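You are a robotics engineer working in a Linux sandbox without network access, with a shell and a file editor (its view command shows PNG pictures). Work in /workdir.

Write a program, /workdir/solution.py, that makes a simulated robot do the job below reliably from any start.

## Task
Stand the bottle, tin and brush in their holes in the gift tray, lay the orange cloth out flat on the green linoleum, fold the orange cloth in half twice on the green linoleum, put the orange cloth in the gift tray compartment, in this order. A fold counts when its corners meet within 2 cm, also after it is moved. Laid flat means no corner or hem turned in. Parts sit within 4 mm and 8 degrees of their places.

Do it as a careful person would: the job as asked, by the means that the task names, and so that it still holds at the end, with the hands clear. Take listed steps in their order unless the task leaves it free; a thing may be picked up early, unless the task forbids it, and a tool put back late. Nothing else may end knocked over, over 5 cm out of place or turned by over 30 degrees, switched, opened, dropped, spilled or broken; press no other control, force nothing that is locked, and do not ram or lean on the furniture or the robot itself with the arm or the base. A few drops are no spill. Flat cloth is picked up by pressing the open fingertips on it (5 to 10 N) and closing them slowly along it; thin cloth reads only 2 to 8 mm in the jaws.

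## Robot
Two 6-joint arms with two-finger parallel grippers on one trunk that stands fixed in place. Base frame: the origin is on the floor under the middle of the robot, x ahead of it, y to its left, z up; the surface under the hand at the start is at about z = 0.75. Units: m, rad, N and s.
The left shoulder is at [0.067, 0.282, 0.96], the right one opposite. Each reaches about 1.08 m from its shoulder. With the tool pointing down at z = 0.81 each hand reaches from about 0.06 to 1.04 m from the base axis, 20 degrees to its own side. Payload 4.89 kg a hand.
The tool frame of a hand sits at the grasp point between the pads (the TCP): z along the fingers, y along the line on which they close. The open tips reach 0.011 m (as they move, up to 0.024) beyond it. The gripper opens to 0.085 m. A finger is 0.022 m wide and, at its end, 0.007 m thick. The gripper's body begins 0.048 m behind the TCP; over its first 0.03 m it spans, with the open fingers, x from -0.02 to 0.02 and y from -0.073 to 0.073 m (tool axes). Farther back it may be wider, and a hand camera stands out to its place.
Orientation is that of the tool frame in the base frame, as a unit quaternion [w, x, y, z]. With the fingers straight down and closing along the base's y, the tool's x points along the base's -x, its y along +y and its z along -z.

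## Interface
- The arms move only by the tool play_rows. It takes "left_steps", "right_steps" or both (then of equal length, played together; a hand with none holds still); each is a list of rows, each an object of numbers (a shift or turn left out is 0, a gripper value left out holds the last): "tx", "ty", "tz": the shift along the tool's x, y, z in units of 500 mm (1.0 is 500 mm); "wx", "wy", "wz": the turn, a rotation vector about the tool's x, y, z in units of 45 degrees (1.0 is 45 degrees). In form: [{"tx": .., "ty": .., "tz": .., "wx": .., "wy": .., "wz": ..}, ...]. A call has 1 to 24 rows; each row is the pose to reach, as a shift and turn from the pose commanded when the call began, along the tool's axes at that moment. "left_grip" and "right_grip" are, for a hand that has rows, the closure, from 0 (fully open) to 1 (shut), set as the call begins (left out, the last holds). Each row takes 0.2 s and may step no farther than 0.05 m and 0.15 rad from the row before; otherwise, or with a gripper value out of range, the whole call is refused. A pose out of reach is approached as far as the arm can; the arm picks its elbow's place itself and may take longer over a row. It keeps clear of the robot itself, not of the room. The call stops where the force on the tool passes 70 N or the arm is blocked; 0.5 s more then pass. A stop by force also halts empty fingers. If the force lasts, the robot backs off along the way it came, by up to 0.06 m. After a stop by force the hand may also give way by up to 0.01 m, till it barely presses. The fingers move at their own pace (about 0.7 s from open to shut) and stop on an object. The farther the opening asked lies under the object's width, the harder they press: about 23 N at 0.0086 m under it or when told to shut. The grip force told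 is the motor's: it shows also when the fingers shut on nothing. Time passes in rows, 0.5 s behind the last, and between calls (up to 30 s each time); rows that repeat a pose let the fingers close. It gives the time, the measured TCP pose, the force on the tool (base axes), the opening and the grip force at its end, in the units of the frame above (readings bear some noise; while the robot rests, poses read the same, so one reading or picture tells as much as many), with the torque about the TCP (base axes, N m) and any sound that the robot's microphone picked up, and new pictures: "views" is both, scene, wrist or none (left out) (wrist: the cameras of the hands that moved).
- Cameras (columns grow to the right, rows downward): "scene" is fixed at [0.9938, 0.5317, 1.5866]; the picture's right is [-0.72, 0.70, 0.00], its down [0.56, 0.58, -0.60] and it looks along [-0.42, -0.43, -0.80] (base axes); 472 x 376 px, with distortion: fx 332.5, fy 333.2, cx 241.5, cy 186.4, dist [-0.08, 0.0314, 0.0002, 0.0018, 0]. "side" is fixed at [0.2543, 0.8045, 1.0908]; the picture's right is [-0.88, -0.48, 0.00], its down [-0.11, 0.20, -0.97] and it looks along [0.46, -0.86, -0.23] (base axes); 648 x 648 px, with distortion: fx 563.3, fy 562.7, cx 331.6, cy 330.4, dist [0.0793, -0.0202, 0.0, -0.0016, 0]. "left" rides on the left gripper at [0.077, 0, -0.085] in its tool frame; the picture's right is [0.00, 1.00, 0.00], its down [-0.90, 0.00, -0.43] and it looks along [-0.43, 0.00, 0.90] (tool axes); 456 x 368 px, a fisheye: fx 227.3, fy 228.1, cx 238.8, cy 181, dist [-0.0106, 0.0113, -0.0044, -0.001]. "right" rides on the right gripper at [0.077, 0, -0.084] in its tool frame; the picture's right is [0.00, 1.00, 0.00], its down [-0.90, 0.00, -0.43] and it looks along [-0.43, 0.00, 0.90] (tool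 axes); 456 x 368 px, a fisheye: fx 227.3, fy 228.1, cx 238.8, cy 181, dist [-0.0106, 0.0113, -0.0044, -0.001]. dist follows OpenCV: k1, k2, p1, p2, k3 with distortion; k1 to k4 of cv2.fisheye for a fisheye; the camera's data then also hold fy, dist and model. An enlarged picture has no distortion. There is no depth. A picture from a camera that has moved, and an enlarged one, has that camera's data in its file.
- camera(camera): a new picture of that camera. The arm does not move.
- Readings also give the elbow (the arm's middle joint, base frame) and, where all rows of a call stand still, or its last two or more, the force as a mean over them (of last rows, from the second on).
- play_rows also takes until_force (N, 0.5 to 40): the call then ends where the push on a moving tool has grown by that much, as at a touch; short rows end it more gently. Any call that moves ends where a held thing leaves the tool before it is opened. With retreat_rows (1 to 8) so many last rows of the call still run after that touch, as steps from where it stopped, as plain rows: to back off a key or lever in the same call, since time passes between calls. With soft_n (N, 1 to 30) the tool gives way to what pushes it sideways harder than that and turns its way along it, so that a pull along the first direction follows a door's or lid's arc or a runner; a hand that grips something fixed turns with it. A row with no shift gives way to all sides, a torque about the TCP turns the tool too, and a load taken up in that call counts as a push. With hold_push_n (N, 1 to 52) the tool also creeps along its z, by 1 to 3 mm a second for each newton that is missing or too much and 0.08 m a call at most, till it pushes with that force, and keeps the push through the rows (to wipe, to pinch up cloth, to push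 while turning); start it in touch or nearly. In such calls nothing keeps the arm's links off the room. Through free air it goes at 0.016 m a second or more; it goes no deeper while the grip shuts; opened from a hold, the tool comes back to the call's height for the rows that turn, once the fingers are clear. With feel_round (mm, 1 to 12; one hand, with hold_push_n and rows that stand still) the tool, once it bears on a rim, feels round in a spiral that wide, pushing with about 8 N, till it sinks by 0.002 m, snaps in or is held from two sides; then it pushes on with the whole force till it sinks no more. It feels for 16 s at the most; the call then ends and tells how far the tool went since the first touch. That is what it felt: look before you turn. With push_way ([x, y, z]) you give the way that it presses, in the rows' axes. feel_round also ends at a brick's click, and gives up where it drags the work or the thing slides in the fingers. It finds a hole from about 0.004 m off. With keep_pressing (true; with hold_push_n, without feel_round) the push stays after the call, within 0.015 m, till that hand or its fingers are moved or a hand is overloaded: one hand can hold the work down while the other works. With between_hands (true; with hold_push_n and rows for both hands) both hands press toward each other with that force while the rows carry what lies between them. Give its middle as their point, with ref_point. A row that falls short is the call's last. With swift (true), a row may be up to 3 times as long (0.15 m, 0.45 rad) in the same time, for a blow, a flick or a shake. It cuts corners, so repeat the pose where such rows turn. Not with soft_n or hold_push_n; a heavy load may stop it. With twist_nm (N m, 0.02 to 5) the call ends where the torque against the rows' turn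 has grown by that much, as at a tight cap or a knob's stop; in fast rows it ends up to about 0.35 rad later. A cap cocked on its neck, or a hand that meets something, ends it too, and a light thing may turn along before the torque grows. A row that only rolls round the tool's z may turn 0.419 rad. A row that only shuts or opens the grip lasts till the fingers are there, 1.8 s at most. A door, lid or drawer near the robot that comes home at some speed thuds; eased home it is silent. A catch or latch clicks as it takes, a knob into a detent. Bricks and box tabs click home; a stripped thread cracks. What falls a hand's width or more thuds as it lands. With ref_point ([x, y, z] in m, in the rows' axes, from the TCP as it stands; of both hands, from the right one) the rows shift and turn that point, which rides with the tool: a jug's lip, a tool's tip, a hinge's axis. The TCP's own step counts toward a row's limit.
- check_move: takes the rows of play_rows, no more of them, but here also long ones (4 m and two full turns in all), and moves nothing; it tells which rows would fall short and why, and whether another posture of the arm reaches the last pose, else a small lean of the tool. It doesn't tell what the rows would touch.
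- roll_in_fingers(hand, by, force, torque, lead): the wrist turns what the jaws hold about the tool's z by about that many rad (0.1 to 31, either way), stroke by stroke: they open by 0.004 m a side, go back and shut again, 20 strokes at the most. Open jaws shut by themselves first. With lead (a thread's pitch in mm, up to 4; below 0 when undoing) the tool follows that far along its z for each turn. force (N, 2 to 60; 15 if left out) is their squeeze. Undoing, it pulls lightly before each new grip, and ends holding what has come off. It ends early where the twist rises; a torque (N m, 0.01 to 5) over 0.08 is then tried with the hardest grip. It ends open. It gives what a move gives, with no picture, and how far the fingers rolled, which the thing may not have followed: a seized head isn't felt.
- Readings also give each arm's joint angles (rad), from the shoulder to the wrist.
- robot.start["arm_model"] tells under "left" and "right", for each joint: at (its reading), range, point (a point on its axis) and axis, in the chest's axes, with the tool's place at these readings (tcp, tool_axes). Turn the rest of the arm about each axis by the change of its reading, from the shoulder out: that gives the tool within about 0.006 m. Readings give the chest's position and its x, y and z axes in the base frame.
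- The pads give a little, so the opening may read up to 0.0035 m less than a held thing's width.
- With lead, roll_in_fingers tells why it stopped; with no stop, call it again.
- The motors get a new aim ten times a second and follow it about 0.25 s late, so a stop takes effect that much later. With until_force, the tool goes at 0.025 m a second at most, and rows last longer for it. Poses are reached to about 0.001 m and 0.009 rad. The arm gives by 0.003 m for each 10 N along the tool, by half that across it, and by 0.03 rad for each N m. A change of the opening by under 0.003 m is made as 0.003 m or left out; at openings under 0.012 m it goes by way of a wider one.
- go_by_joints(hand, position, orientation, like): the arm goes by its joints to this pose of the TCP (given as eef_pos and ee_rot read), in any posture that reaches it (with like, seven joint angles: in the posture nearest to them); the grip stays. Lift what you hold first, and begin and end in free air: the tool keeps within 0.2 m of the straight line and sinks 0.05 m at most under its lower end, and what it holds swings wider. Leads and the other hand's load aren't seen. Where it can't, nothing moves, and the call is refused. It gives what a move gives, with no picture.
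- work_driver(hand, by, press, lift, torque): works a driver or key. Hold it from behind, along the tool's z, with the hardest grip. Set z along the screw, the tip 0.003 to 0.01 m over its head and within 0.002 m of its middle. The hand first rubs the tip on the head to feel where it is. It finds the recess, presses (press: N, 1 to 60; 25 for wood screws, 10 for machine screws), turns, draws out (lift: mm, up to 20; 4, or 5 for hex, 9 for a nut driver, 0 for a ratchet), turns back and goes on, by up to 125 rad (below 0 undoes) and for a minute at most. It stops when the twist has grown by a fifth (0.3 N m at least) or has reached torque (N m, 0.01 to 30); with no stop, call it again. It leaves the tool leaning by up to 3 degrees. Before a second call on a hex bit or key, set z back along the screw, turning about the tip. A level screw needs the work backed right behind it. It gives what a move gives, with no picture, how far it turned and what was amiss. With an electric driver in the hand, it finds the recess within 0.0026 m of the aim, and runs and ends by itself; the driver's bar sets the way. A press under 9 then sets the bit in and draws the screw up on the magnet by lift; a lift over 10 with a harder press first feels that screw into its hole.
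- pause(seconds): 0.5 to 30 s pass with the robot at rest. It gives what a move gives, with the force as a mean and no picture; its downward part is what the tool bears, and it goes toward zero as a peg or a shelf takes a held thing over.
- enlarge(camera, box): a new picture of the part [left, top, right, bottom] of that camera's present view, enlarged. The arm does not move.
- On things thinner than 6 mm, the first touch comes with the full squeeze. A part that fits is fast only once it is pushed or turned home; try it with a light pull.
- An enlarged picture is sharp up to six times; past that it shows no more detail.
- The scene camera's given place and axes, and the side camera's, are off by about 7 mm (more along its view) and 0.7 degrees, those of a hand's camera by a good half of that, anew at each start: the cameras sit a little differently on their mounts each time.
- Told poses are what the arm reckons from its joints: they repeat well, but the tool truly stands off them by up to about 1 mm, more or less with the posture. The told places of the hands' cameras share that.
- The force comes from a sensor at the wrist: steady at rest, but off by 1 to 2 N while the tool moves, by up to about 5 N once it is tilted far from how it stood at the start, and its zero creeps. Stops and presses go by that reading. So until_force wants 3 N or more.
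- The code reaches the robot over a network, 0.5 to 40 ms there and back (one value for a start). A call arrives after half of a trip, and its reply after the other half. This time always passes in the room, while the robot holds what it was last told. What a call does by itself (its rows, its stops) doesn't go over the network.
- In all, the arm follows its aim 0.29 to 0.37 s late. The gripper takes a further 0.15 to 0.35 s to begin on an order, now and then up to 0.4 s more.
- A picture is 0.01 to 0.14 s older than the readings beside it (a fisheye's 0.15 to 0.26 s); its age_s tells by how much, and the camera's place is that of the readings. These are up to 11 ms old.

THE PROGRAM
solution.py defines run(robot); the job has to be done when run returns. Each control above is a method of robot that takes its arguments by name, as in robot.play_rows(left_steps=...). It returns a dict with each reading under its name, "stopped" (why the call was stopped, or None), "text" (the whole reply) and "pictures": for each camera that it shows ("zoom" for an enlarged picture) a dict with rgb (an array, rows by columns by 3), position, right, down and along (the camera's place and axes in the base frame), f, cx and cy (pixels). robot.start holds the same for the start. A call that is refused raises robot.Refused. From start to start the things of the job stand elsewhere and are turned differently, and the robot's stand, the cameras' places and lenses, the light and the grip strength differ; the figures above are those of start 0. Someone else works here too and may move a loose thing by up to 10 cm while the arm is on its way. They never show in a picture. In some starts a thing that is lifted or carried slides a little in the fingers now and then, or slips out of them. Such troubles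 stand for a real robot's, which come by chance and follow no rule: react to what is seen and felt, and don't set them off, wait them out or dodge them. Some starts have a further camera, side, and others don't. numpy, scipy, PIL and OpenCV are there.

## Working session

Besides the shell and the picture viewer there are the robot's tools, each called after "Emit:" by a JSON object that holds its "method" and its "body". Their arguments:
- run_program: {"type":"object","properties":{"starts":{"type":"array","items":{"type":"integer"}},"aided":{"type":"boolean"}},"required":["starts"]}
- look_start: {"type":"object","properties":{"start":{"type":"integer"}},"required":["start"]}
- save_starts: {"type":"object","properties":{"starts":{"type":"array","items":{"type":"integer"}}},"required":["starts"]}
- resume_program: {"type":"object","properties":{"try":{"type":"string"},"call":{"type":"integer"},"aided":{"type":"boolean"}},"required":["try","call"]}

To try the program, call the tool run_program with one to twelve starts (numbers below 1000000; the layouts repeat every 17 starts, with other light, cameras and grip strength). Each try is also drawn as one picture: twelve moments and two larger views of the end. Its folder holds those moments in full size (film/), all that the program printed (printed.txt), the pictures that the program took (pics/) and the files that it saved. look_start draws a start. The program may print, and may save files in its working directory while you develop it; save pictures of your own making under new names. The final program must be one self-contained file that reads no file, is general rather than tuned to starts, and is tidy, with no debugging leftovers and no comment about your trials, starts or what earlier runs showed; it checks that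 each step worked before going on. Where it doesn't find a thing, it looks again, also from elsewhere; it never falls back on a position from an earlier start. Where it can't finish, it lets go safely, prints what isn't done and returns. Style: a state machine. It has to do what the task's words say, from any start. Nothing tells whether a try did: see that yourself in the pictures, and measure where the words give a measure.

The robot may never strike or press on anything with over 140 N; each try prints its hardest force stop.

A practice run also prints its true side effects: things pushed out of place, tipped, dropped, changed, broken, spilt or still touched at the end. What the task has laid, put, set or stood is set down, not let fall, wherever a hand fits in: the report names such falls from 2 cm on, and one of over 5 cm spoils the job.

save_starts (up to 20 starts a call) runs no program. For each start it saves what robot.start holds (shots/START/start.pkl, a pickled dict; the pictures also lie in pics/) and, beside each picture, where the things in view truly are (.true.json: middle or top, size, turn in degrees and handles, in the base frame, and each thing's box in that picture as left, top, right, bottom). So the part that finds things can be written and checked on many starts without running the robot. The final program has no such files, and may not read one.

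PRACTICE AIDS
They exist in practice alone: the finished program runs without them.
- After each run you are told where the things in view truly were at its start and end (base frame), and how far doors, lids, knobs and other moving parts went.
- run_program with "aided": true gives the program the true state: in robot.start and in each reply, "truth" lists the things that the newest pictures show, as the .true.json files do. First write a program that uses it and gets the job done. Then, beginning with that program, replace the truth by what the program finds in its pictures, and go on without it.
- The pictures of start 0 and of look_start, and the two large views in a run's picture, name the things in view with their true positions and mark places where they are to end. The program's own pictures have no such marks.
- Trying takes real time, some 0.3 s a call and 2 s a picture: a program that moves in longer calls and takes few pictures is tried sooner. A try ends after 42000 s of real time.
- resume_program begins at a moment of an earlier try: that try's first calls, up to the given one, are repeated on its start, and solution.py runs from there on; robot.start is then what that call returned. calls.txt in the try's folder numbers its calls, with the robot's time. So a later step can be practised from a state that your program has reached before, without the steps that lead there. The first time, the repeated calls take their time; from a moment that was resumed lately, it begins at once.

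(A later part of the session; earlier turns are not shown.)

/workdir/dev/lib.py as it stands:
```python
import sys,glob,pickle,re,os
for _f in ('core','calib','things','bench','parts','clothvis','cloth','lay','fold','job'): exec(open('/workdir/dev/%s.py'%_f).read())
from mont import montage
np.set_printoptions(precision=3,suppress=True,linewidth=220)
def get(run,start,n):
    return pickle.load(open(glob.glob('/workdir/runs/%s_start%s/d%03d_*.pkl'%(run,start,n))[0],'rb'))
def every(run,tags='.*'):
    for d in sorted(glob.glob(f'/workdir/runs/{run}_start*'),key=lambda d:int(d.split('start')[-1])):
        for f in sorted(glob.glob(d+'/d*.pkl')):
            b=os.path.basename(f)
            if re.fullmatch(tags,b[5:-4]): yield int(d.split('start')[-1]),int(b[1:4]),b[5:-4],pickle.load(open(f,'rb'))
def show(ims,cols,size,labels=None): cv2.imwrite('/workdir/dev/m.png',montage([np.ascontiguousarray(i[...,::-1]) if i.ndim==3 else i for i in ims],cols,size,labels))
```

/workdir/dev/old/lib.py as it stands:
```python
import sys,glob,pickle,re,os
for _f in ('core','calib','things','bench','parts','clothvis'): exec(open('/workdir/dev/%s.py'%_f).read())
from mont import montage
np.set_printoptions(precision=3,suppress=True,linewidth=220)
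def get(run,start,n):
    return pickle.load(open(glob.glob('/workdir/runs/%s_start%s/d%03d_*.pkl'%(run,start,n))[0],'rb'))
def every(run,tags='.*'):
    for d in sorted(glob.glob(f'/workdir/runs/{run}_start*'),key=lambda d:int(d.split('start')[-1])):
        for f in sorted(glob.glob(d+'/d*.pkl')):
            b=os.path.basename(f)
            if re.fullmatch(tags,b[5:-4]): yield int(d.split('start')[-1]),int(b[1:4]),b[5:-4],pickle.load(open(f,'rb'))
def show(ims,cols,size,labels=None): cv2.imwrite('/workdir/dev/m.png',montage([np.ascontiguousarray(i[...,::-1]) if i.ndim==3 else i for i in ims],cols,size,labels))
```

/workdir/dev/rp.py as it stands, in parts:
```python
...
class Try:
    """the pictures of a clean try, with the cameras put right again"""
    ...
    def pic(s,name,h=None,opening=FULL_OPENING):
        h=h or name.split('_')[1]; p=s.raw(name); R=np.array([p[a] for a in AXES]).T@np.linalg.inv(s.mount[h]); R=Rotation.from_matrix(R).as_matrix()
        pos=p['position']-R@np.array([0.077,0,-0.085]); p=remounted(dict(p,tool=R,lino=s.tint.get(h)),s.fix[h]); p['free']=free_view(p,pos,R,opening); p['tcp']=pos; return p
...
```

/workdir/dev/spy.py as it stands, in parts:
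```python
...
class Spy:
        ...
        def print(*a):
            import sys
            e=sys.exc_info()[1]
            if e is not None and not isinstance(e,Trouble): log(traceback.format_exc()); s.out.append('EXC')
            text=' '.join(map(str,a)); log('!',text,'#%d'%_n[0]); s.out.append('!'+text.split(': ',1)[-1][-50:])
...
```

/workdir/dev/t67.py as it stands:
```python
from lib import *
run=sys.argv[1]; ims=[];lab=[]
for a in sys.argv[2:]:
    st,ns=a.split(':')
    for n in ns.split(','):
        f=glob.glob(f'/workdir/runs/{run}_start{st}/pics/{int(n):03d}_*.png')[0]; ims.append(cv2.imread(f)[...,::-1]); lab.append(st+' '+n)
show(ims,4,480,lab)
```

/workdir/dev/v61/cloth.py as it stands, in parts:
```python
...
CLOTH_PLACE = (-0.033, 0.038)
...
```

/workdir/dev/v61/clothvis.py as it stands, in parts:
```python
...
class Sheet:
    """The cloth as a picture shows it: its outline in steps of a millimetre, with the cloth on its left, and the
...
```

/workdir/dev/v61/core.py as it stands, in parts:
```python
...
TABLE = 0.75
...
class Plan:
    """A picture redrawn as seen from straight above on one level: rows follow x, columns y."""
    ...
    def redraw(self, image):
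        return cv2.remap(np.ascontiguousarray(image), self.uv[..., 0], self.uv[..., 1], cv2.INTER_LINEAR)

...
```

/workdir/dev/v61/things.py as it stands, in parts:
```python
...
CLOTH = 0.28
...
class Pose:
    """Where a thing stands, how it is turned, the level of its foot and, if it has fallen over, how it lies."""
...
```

View /workdir/dev/m.png

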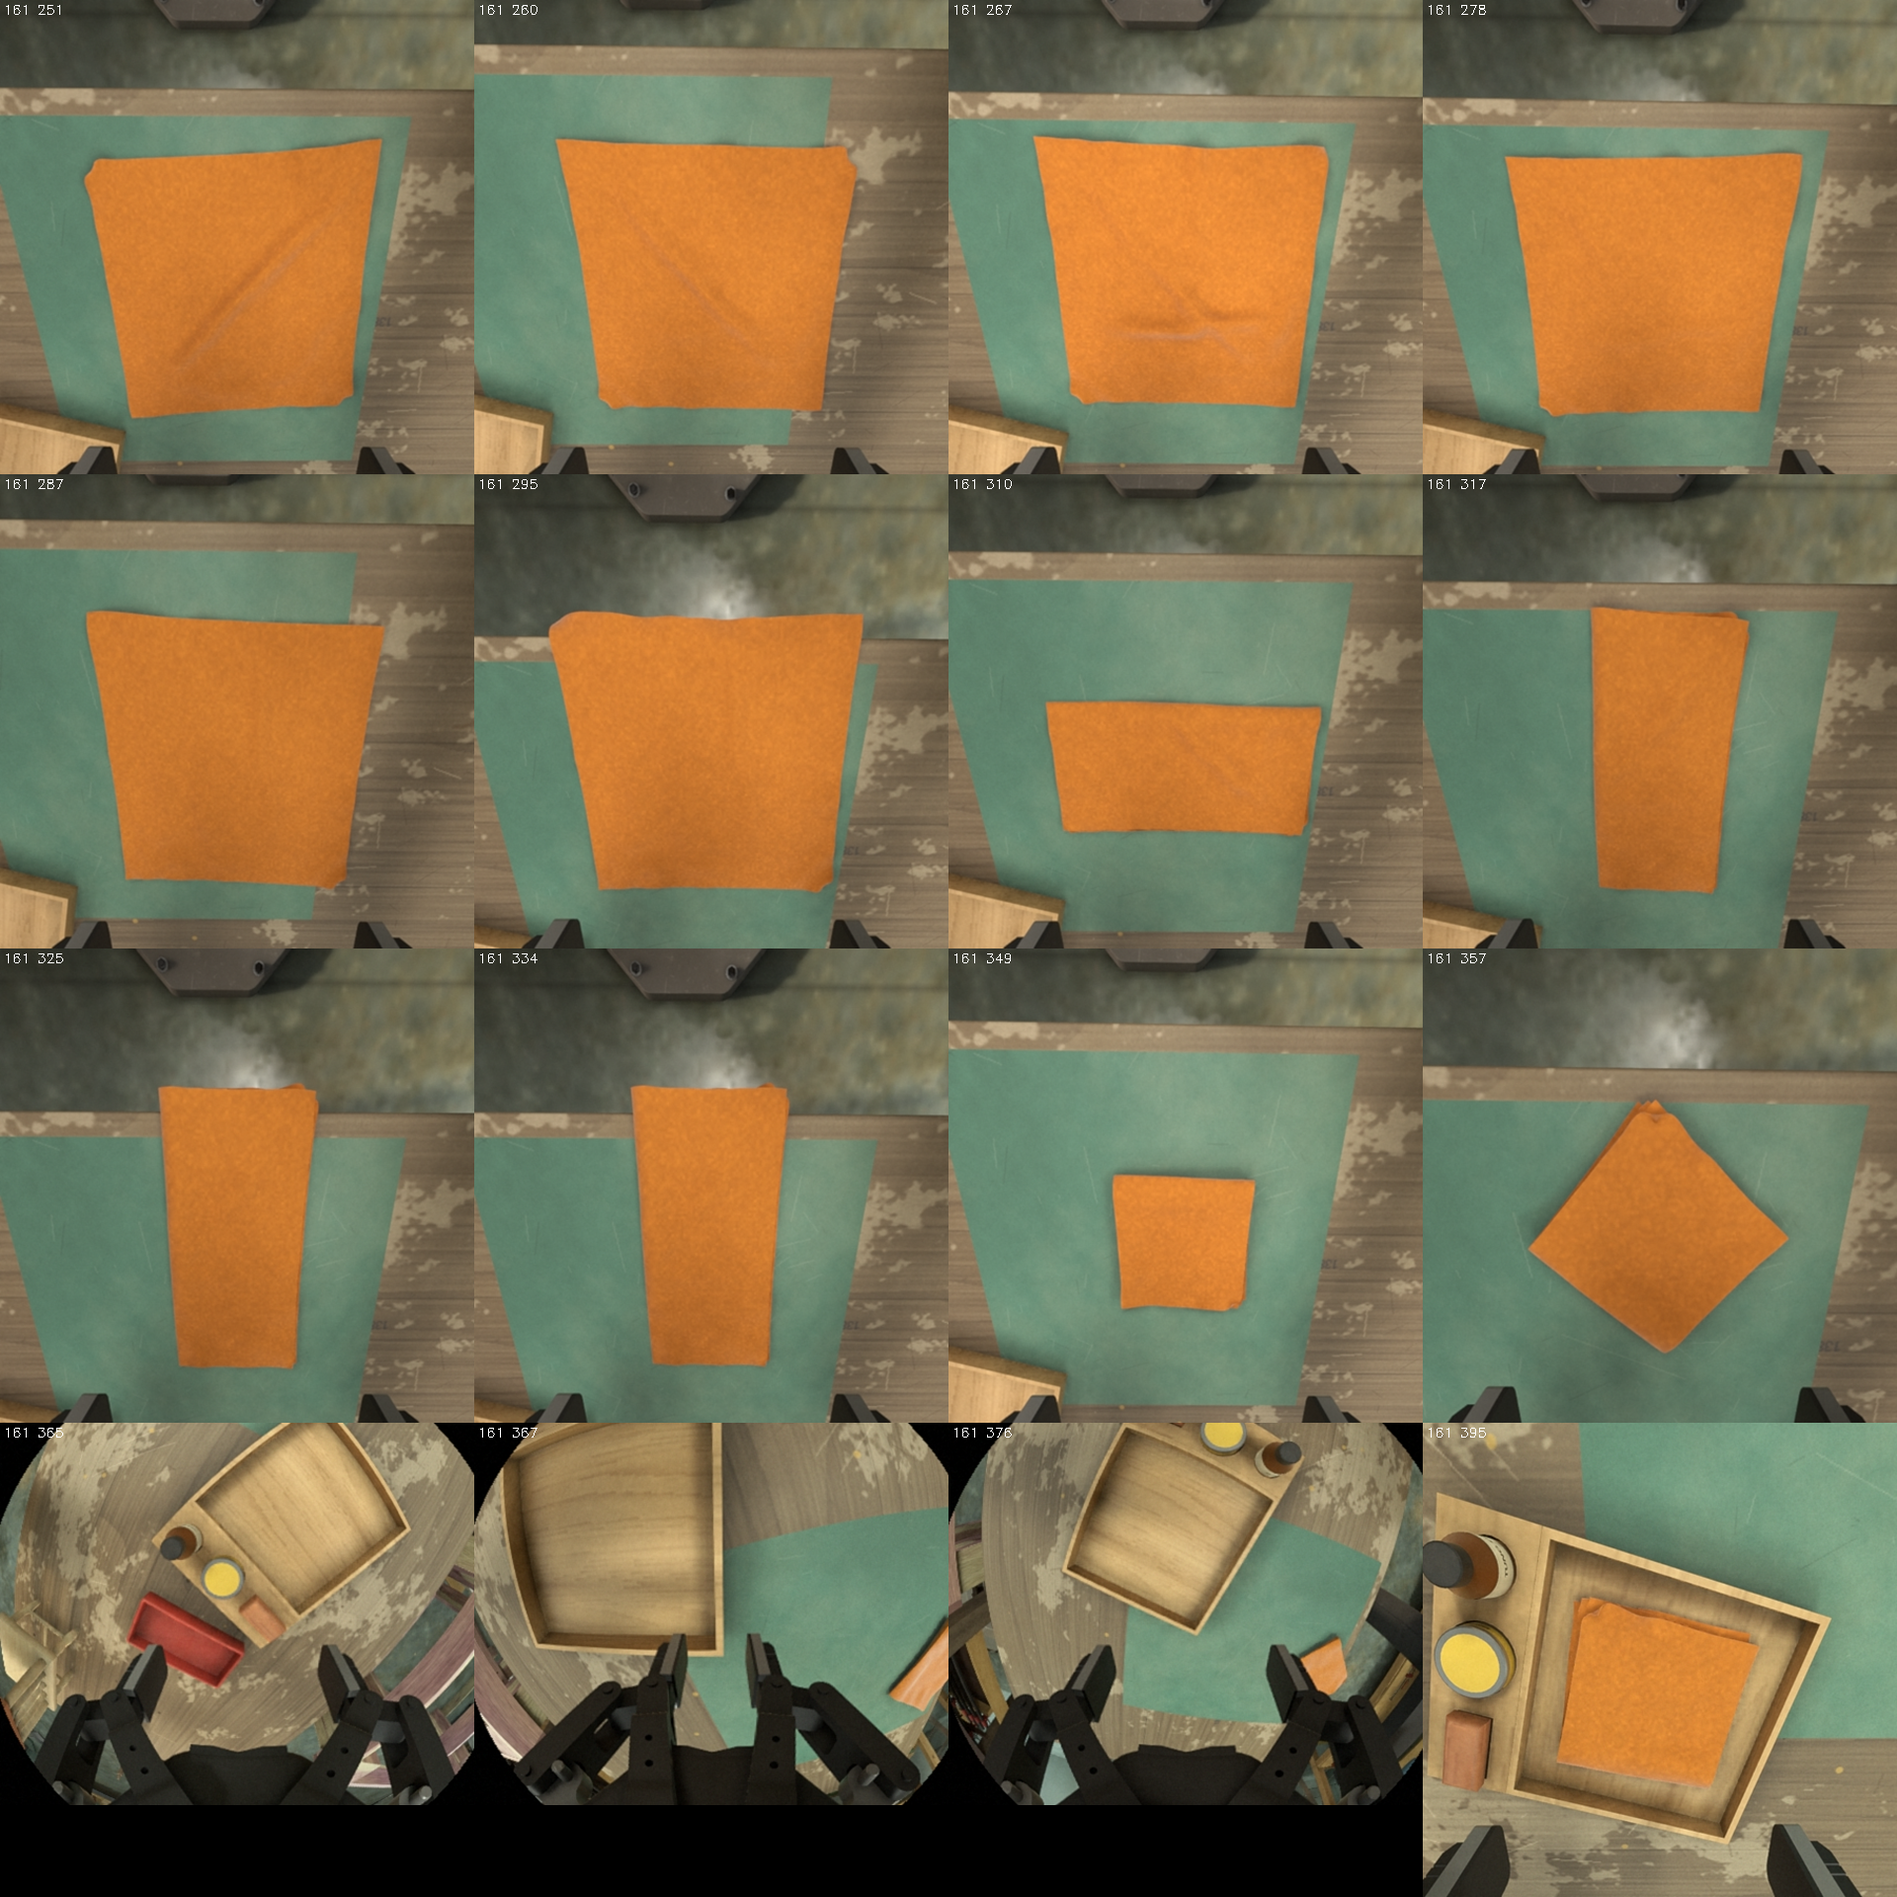

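```bash
cd /workdir/dev; export PYTHONPATH=$PYTHONPATH:/workdir/dev:/workdir; python3 t67.py 061 155:218,229,245,253,262,277,286,303,318,326,353,351 165:610,622,631,640,648,662,671,679,693,702,738,736
```

```text
(no output)
```

View /workdir/dev/m.png

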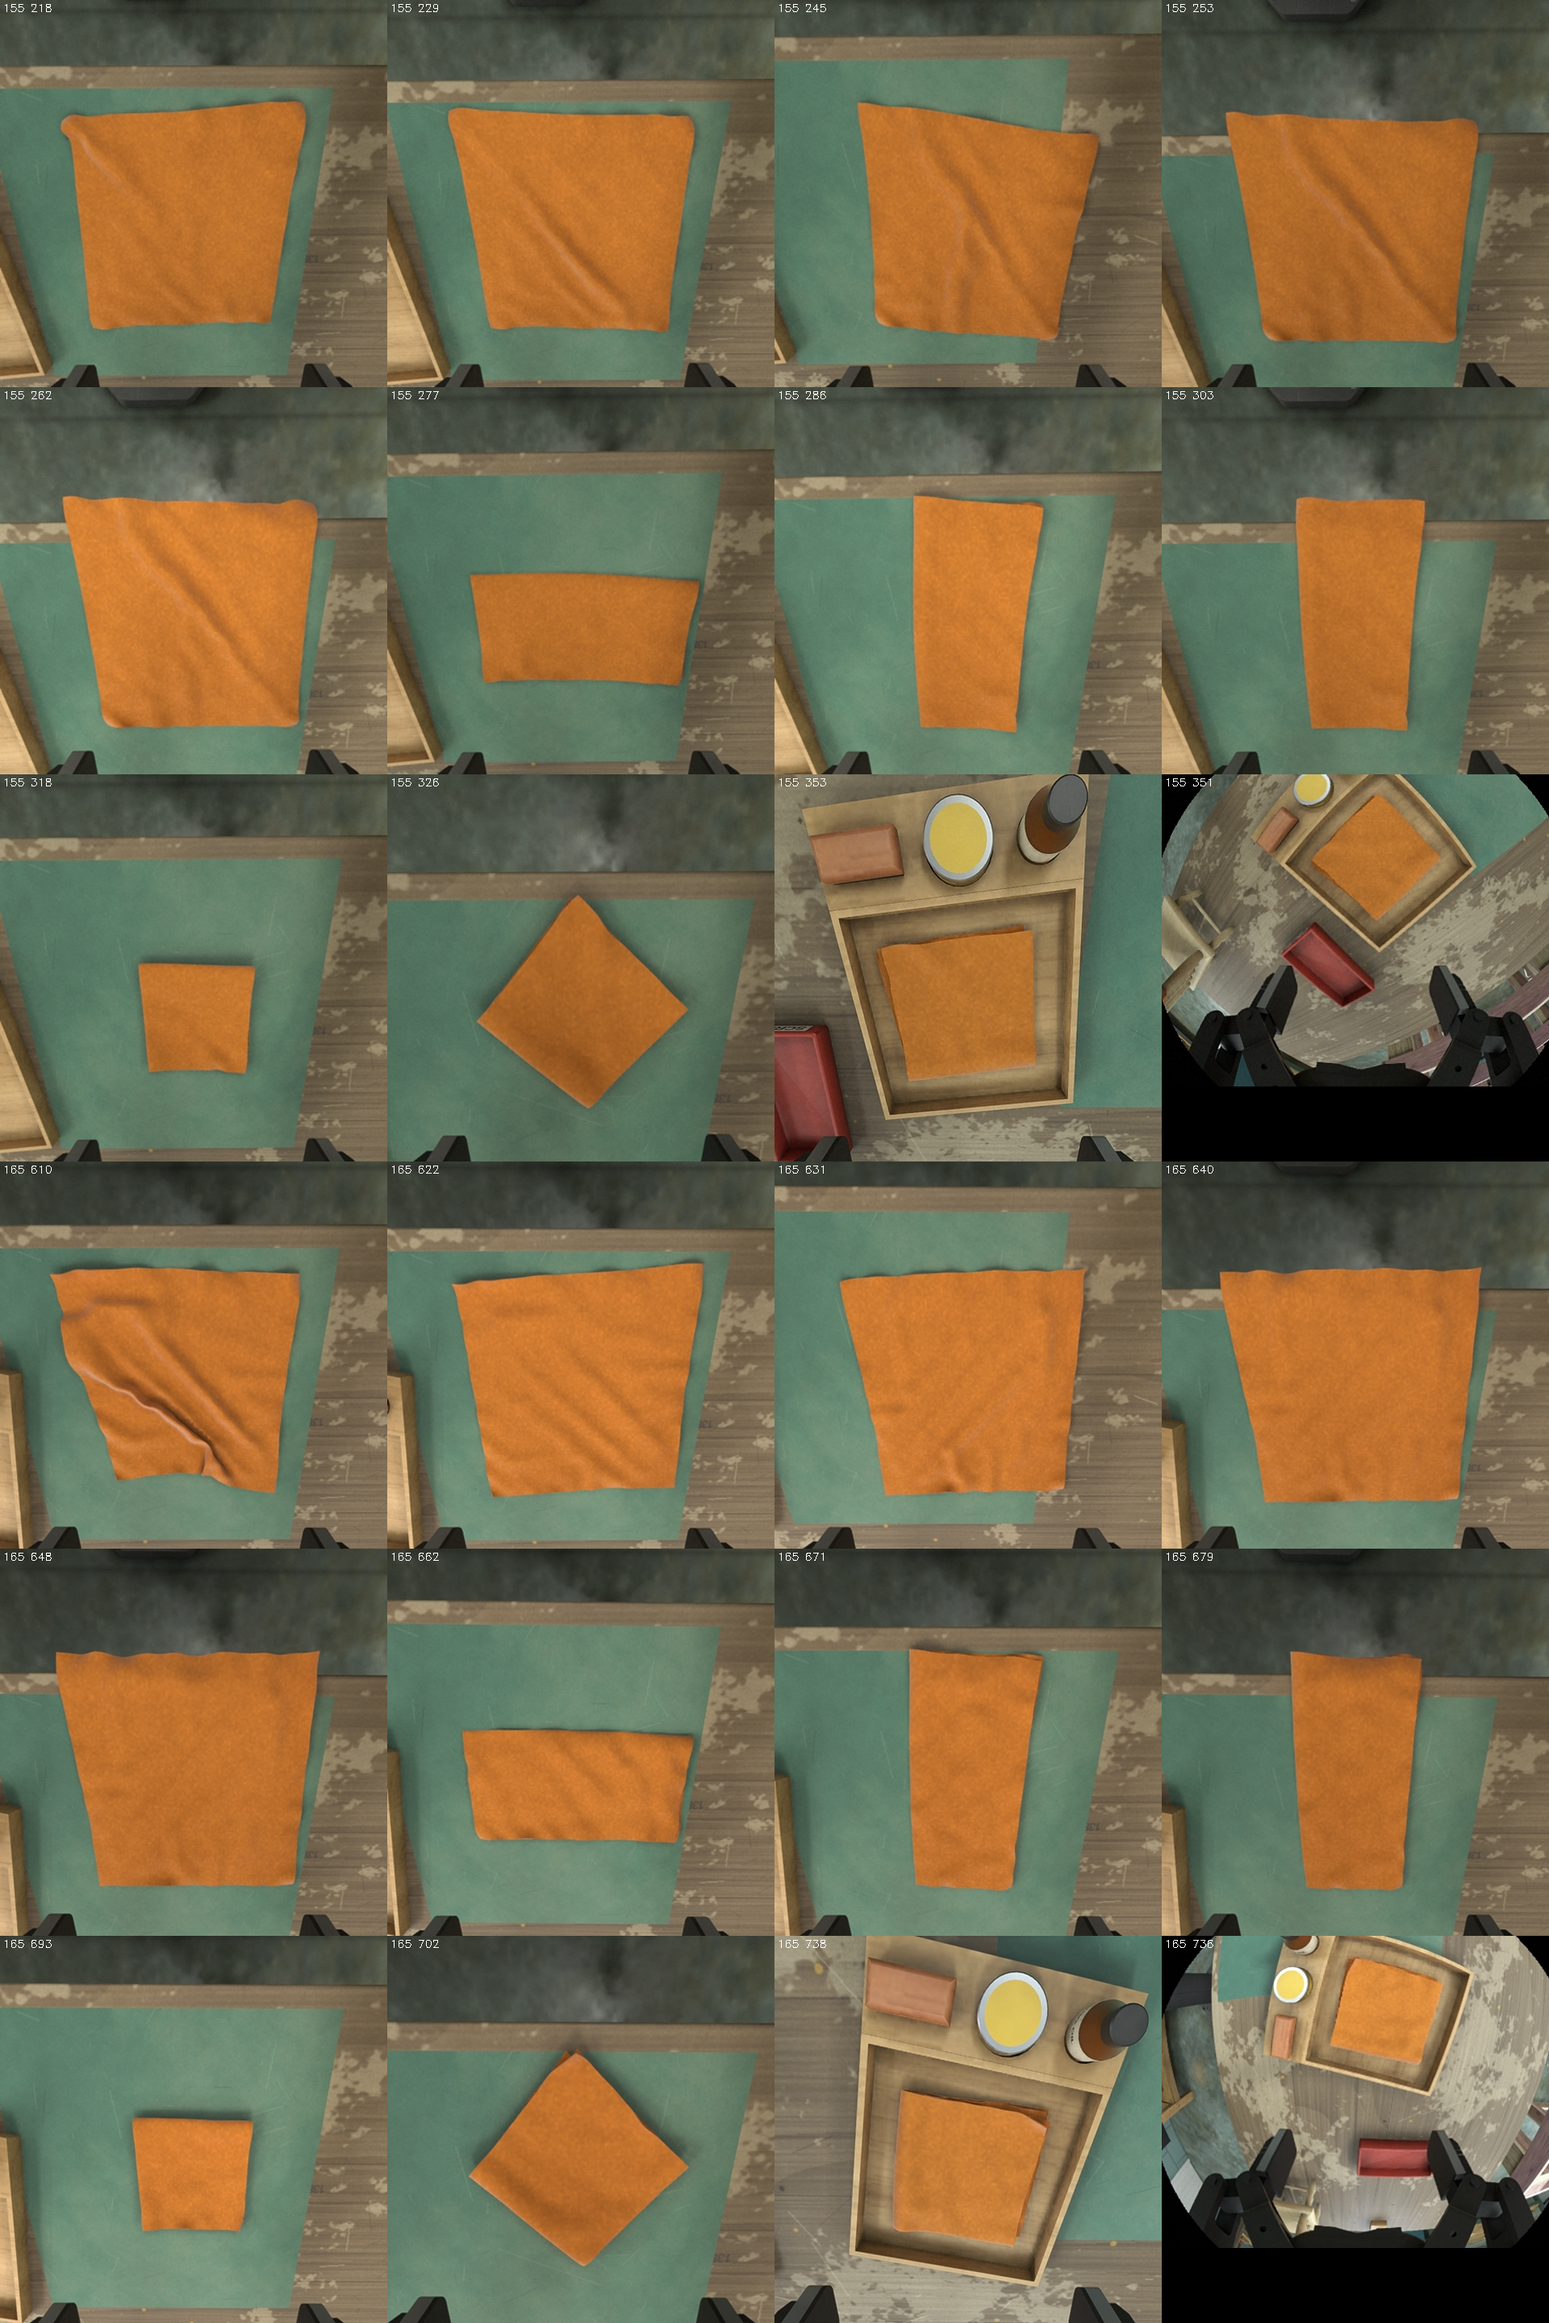

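```bash
cd /workdir/dev; cat xpat.py; grep -l "pat" ../runs/*/printed.txt | head -20
```

```text
def run(robot):
    resumed(robot); J=Job(robot); A=J.bench.arms; B=J.bench; TR={}
    def see(tag):
        for t in A.call('camera',camera='right')['truth']: TR[t['name']]=t
        c=np.array(TR['orange cloth']['own_corners']); d=np.linalg.norm(c[:,None]-c,axis=2); h=np.linalg.norm((c[:,None]-c)[...,:2],axis=2)
        print(tag,'z',_mm(c[:,2]-.75),'all',_mm((d.max(),h.max())),'top',round((TR['orange cloth']['top_z']-.75)*1000)); return c
    c=see('start'); m=np.array(TR['orange cloth']['centre'][:2]); k=c[:,:2].mean(0); inw=unit(m-k)
    rot=tool(wrap(heading(inw)-np.pi/2,np.pi))
    P=lambda d,z:dict(right=by_tips(at(k+inw*d,z),rot))
    A.go(P(0.02,0.86),opening=0.0)
    def pat(d,f):
        A.go(P(d,0.80)); A.go(P(d,0.764),step=0.012); J.cloth.press(['right'],f); z=A.tips('right')[2]
        A.go(P(d,0.79),step=0.01); A.go(P(d,0.86),rest=3); see('pat %d %d z%.3f'%(d*1000,f,z))
    def stroke(a,b,z):
        A.go(P(a,0.80)); A.go(P(a,z),step=0.012); A.go(P(b,z),step=0.008); A.go(P(b,0.79),step=0.01); A.go(P(b,0.86),rest=3); see('stroke %d %d %.3f'%(a*1000,b*1000,z))
    pat(0.02,5); pat(0.045,5); stroke(0.08,0.012,0.763); pat(0.012,12); pat(0.10,5)
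    A.call('pause',seconds=5); see('later')
../runs/013_start41/printed.txt
../runs/015_start41/printed.txt
../runs/017_start41/printed.txt
../runs/025_start51/printed.txt
../runs/025_start52/printed.txt
../runs/025_start53/printed.txt
../runs/025_start54/printed.txt
../runs/025_start55/printed.txt
../runs/025_start56/printed.txt
../runs/025_start57/printed.txt
../runs/025_start58/printed.txt
../runs/025_start59/printed.txt
../runs/025_start60/printed.txt
../runs/025_start61/printed.txt
../runs/025_start62/printed.txt
../runs/029_start66/printed.txt
../runs/053_start135/printed.txt
```

```bash
cd /workdir/dev; export PYTHONPATH=$PYTHONPATH:/workdir/dev:/workdir; cat ../runs/029_start66/printed.txt; echo; cat ../runs/053_start135/printed.txt | tail -20; cat xcomb.py; grep -lE "comb|stroke" ../runs/*/printed.txt | tr '\n' ' '; echo; tail -32 ../runs/061_start165/calls.txt | tr '\n' ';'; echo; grep -n "" ../runs/061_start161/calls.txt | sed -n '240,262p;330,361p' | cut -d: -f2 | tr '\n' ';'; echo; tail -24 ../runs/061_start155/calls.txt | tr '\n' ';'
```

```text
start z (7,25,18,11) all (23,14) top 25
pat 20 5 z0.759 z (6,24,17,10) all (23,14) top 25
pat 45 5 z0.759 z (6,24,17,10) all (23,14) top 25
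stroke 80 12 0.763 z (6,17,15,10) all (18,14) top 32
pat 12 12 z0.759 z (6,22,15,10) all (22,16) top 28
pat 100 5 z0.758 z (6,22,15,10) all (22,16) top 28
later z (6,22,15,10) all (22,16) top 28

start z (-6,-36,-18,-16) all (37,21) w85.3
over 0.047 in z (-6,-36,-18,-16) all (37,21) w85.3 (-2,-10,-44) (-5,-30,-14) (-5,-19,-36) (2,-16,-32)
     ['(-43,49,-6)', '(-22,46,-36)', '(-39,46,-18)', '(-34,53,-16)']
shut z (13,8,11,10) all (8,8) w4.0 (0,2,-22) (-4,-1,-16) (-4,0,-21) (3,0,-18)
     ['(-45,50,13)', '(-40,46,8)', '(-45,46,11)', '(-42,53,10)']
Traceback (most recent call last):
  File "solution.py", line 2269, in run
    B.move(under(outs[2], -0.048, 0.07),step=.015); B.move(under(0.07, -0.048, 0.07), under(0.07, 0.09, 0.07))
                                                    ~~~~~~^^^^^^^^^^^^^^^^^^^^^^^^^^^^^^^^^^^^^^^^^^^^^^^^^^^^
  File "solution.py", line 764, in move
    raise Trouble(f"the {hand} hand fell short of its place")
<run_path>.Trouble: the right hand fell short of its place
from PIL import Image
_mm=lambda v:'('+','.join('%d'%round(x*1000) for x in v)+')'
_N={'tray':'oak gift tray','bottle':'oil bottle','tin':'beeswax tin','brush':'wax brush'}
class Lab:
    def __init__(s,robot):
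        resumed(robot); s.J=J=Job(robot); s.A=J.bench.arms; s.B=B=J.bench; s.TR={}; s.robot=robot; s.n=0
        for cam in('scene','right','left'):
            for t in s.A.call('camera',camera=cam)['truth']: s.TR[t['name']]=t
        t=s.TR['green linoleum']; B.lino=np.array(t.get('top',t.get('centre'))[:2]); B.edge=B.lino[0]-0.209
        for k,n in _N.items():
            t=s.TR[n]; B.things[k]=Pose(t['centre'],np.radians(t['yaw']),TABLE if k=='tray' else t['foot_top_z'][0])
        B.things['chair']=Pose(B.lino+(-0.07,-0.66),-np.pi/2)
        for h in HANDS: B.eyes.tint[h]=lino_tint(B.eyes.wide('left'),B.lino,0.19)
        B.eyes.tint['left']=np.array(TINT); B.eyes.fix['left']=np.array(FIX)
        J.cloth.seen_at=np.array(s.TR['orange cloth']['centre'][:2])
        oc=B.eyes.close
        def close(*a):
            s.pic=oc(*a); return s.pic
        B.eyes.close=close
    def see(s,tag):
        sh=s.J.cloth.look(); s.n+=1; Image.fromarray(s.pic['rgb']).save('v%02d_%s.png'%(s.n,tag))
        for t in s.A.call('camera',camera='left')['truth']: s.TR[t['name']]=t
        t=s.TR['orange cloth']; c=np.array(t['own_corners'])
        print(tag,'lo%.2f top%d'%(t['lies_open'],round((t['top_z']-.75)*1000)),'z'+_mm(c[:,2]-.75),'a%.3f'%(sh.area/CLOTH**2),'s'+_mm(sh.sides),'c'+_mm(sh.cuts),'b%.0f'%(sh.bulge*1000),'off'+_mm(sh.quad.mean(0)-s.J.cloth.place),'%.0fdeg'%np.degrees(heading(sh.quad[1]-sh.quad[0])))
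        return sh
def run(robot):
    L=Lab(robot); S=L.J.spreader; sh=L.see('start')
    for op in OPS:
        if op=='c': S._comb(sh.quad)
        if op=='a': S._stretch(sh.quad[[3,1]])
        if op=='b': S._stretch(sh.quad[[2,0]])
        if op=='t': S.turn_round(sh)
        sh=L.see(op)
../runs/029_start66/printed.txt 
661 1083.8 s camera;662 1094.8 s play_rows;663 1095.7 s play_rows;664 1097.6 s play_rows;665 1098.9 s play_rows;666 1100.5 s play_rows;667 1101.8 s play_rows;668 1103.1 s play_rows;669 1104.4 s play_rows;670 1109.9 s play_rows;671 1111.6 s play_rows;672 1114.7 s play_rows;673 1116.0 s play_rows;674 1117.2 s play_rows;675 1118.3 s play_rows;676 1120.0 s play_rows;677 1120.3 s camera;678 1122.3 s play_rows;679 1122.6 s enlarge;680 1124.3 s play_rows;681 1124.6 s camera;682 1125.8 s play_rows;683 1126.1 s enlarge;684 1128.3 s play_rows;685 1128.6 s camera;686 1130.5 s play_rows;687 1130.8 s enlarge;688 1132.2 s play_rows;689 1132.5 s camera;690 1133.5 s play_rows;691 1133.8 s enlarge;692 1136.6 s play_rows;
240 380.7 s play_rows;241 383.0 s play_rows;242 384.3 s play_rows;243 385.5 s play_rows;244 390.1 s play_rows;245 391.2 s play_rows;246 393.3 s play_rows;247 393.7 s enlarge;248 395.9 s play_rows;249 397.3 s play_rows;250 398.6 s play_rows;251 401.2 s play_rows;252 402.3 s play_rows;253 404.4 s play_rows;254 404.7 s enlarge;255 407.3 s play_rows;256 408.6 s play_rows;257 410.0 s play_rows;258 411.2 s play_rows;259 412.4 s play_rows;260 417.1 s play_rows;261 417.5 s camera;262 417.6 s camera;330 539.2 s camera;331 549.9 s play_rows;332 550.7 s play_rows;333 552.6 s play_rows;334 553.8 s play_rows;335 555.4 s play_rows;336 556.7 s play_rows;337 557.9 s play_rows;338 559.2 s play_rows;339 564.6 s play_rows;340 565.9 s play_rows;341 568.9 s play_rows;342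 570.2 s play_rows;343 571.4 s play_rows;344 572.4 s play_rows;345 574.5 s play_rows;346 574.8 s camera;347 576.8 s play_rows;348 577.1 s enlarge;349 578.5 s play_rows;350 578.8 s camera;351 580.0 s play_rows;352 580.3 s enlarge;353 581.6 s play_rows;354 581.9 s camera;355 582.8 s play_rows;356 583.1 s enlarge;357 585.2 s play_rows;358 585.6 s camera;359 586.7 s play_rows;360 587.0 s enlarge;361 590.0 s play_rows;
300 459.8 s play_rows;301 465.4 s play_rows;302 466.5 s play_rows;303 469.8 s play_rows;304 471.1 s play_rows;305 472.4 s play_rows;306 473.5 s play_rows;307 475.4 s play_rows;308 475.7 s camera;309 477.3 s play_rows;310 477.7 s enlarge;311 479.4 s play_rows;312 479.7 s camera;313 480.9 s play_rows;314 481.2 s enlarge;315 482.5 s play_rows;316 482.9 s camera;317 484.1 s play_rows;318 484.4 s enlarge;319 486.7 s play_rows;320 487.0 s camera;321 488.2 s play_rows;322 488.5 s enlarge;323 491.6 s play_rows;
```

```bash
cd /workdir/dev; export PYTHONPATH=$PYTHONPATH:/workdir/dev:/workdir; cat > t68.py <<'E'
from rp import *
from multiprocessing import Pool
# the last open view on the table before the first fold: corners enlarged
def one(d):
    run,st=os.path.basename(d).split('_start')
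    try:
        T=Try(run,st); F=T.files
        ks=[i for i in range(12+4,len(F)-1) if F[i].endswith('left') and F[i+1].endswith('right') and i>20]
        k=ks[-2]; z=TABLE+.002
        for name in [f for f in F[:k] if f.endswith('zoom')][::-1]:
            p=T.pic(name,'left'); xy=T.lino+CLOTH_PLACE
            s=Sheet(p,xy,0.24,z,T.lino,Pose((0.8,-0.6),0))
            if s.line[:,0].min()>T.lino[0]-0.207: break
        tiles=[]
        for q in s.quad:
            pl=Plan(p,q,0.03,z,0.0005); tiles.append(pl.redraw(p['rgb'].astype(np.float32)).clip(0,255).astype(np.uint8)[:120,:120])
        im=np.vstack([np.hstack([tiles[2],tiles[1]]),np.hstack([tiles[3],tiles[0]])])
        return st,'%s %s area %.3f sides %s cuts %s bulge %.1f'%(st,name,s.area/CLOTH**2,(s.sides*1e3).round(),(s.cuts*1e3).round(1),s.bulge*1e3),im
    except Exception as e: return st,'%s %r'%(st,e),np.zeros((9,9,3),np.uint8)
R=Pool(8).map(one,sorted(sum([glob.glob(f'/workdir/runs/{r}_start*') for r in sys.argv[1:]],[])))
for r in R: print(r[1])
show([r[2] for r in R],6,300,[r[0] for r in R])
E
timeout 500 python3 t68.py 047 057 061
```

```text
131 189_zoom area 0.954 sides [273. 274. 273. 273.] cuts [0.4 1.8 1.4 0.2] bulge 3.0
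132 191_zoom area 0.956 sides [275. 272. 274. 272.] cuts [2.3 1.  0.1 0.3] bulge 2.4
133 201_zoom area 0.953 sides [276. 271. 274. 272.] cuts [1.8 4.5 1.5 1.8] bulge 4.4
134 190_zoom area 0.946 sides [273. 275. 272. 271.] cuts [3.5 1.3 1.2 0.7] bulge 3.6
135 261_zoom area 0.954 sides [275. 270. 276. 274.] cuts [5.6 2.8 0.5 5.6] bulge 4.0
136 201_zoom area 0.949 sides [271. 274. 273. 271.] cuts [0.8 1.3 2.6 0.2] bulge 2.8
137 218_zoom area 0.973 sides [278. 274. 277. 274.] cuts [1.4 1.4 1.9 1.4] bulge 2.5
138 398_zoom area 0.907 sides [267. 270. 262. 271.] cuts [2.3 2.2 0.7 1.3] bulge 4.2
139 217_zoom area 0.948 sides [274. 273. 273. 271.] cuts [1.1 5.5 0.2 1.3] bulge 3.7
140 248_zoom area 0.946 sides [275. 271. 271. 270.] cuts [5.3 0.3 0.9 1.6] bulge 4.2
141 193_zoom area 0.942 sides [270. 273. 272. 271.] cuts [0.8 0.7 2.  0.7] bulge 2.9
142 289_zoom area 0.943 sides [272. 271. 272. 270.] cuts [1.9 1.  0.1 1.5] bulge 2.6
143 188_zoom area 0.950 sides [273. 274. 273. 272.] cuts [2.6 3.5 2.  1.9] bulge 2.7
144 426_zoom area 0.938 sides [274. 268. 271. 270.] cuts [1.3 0.3 2.1 1.2] bulge 3.3
145 202_zoom area 0.957 sides [275. 274. 274. 271.] cuts [1.8 2.5 0.4 0.3] bulge 2.8
146 201_zoom area 0.947 sides [273. 271. 273. 269.] cuts [1.1 1.5 0.6 0.7] bulge 2.2
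147 358_zoom area 0.946 sides [274. 270. 273. 270.] cuts [0.3 4.3 1.2 4.1] bulge 3.0
148 257_zoom area 0.916 sides [269. 268. 264. 273.] cuts [1.3 2.1 0.3 2.7] bulge 6.0
149 185_zoom area 0.967 sides [278. 273. 276. 274.] cuts [1.  3.1 1.7 1.6] bulge 3.1
150 191_zoom area 0.950 sides [275. 273. 273. 271.] cuts [2.3 2.3 2.4 0.7] bulge 2.7
151 233_zoom area 0.948 sides [273. 273. 272. 271.] cuts [1.  0.1 1.3 0.2] bulge 2.6
152 275_zoom area 0.952 sides [276. 271. 275. 271.] cuts [1.3 1.8 0.1 2.5] bulge 2.9
153 225_zoom area 0.928 sides [270. 270. 269. 271.] cuts [0.6 0.6 2.5 0.3] bulge 3.2
154 227_zoom area 0.961 sides [277. 272. 276. 271.] cuts [2.  3.4 1.1 1.3] bulge 3.0
155 245_zoom area 0.923 sides [273. 268. 265. 267.] cuts [0.7 8.4 3.3 2.9] bulge 5.7
156 202_zoom area 0.950 sides [273. 273. 274. 271.] cuts [0.2 4.3 0.7 1.4] bulge 3.1
157 202_zoom area 0.951 sides [273. 272. 274. 271.] cuts [2.5 0.5 1.4 0.5] bulge 2.6
158 187_zoom area 0.966 sides [276. 276. 275. 273.] cuts [1.4 3.3 1.  1.3] bulge 3.0
159 195_zoom area 0.975 sides [277. 277. 277. 275.] cuts [2.2 2.  1.7 1.1] bulge 2.7
160 347_zoom area 0.957 sides [273. 275. 272. 273.] cuts [0.1 1.4 1.7 3.7] bulge 3.2
161 287_zoom area 0.929 sides [273. 268. 273. 267.] cuts [1.  1.2 7.2 2. ] bulge 4.9
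162 193_zoom area 0.945 sides [274. 271. 275. 268.] cuts [0.8 4.  0.5 2.6] bulge 3.3
163 245_zoom area 0.960 sides [276. 274. 276. 269.] cuts [0.2 2.2 1.4 0.7] bulge 2.2
164 271_zoom area 0.950 sides [275. 272. 274. 271.] cuts [0.9 1.7 1.8 1.8] bulge 2.9
165 631_zoom area 0.911 sides [270. 263. 269. 265.] cuts [2.9 1.2 5.  2.7] bulge 4.5
166 155_zoom area 0.958 sides [273. 273. 274. 271.] cuts [3.3 3.5 1.6 0.3] bulge 4.0
```

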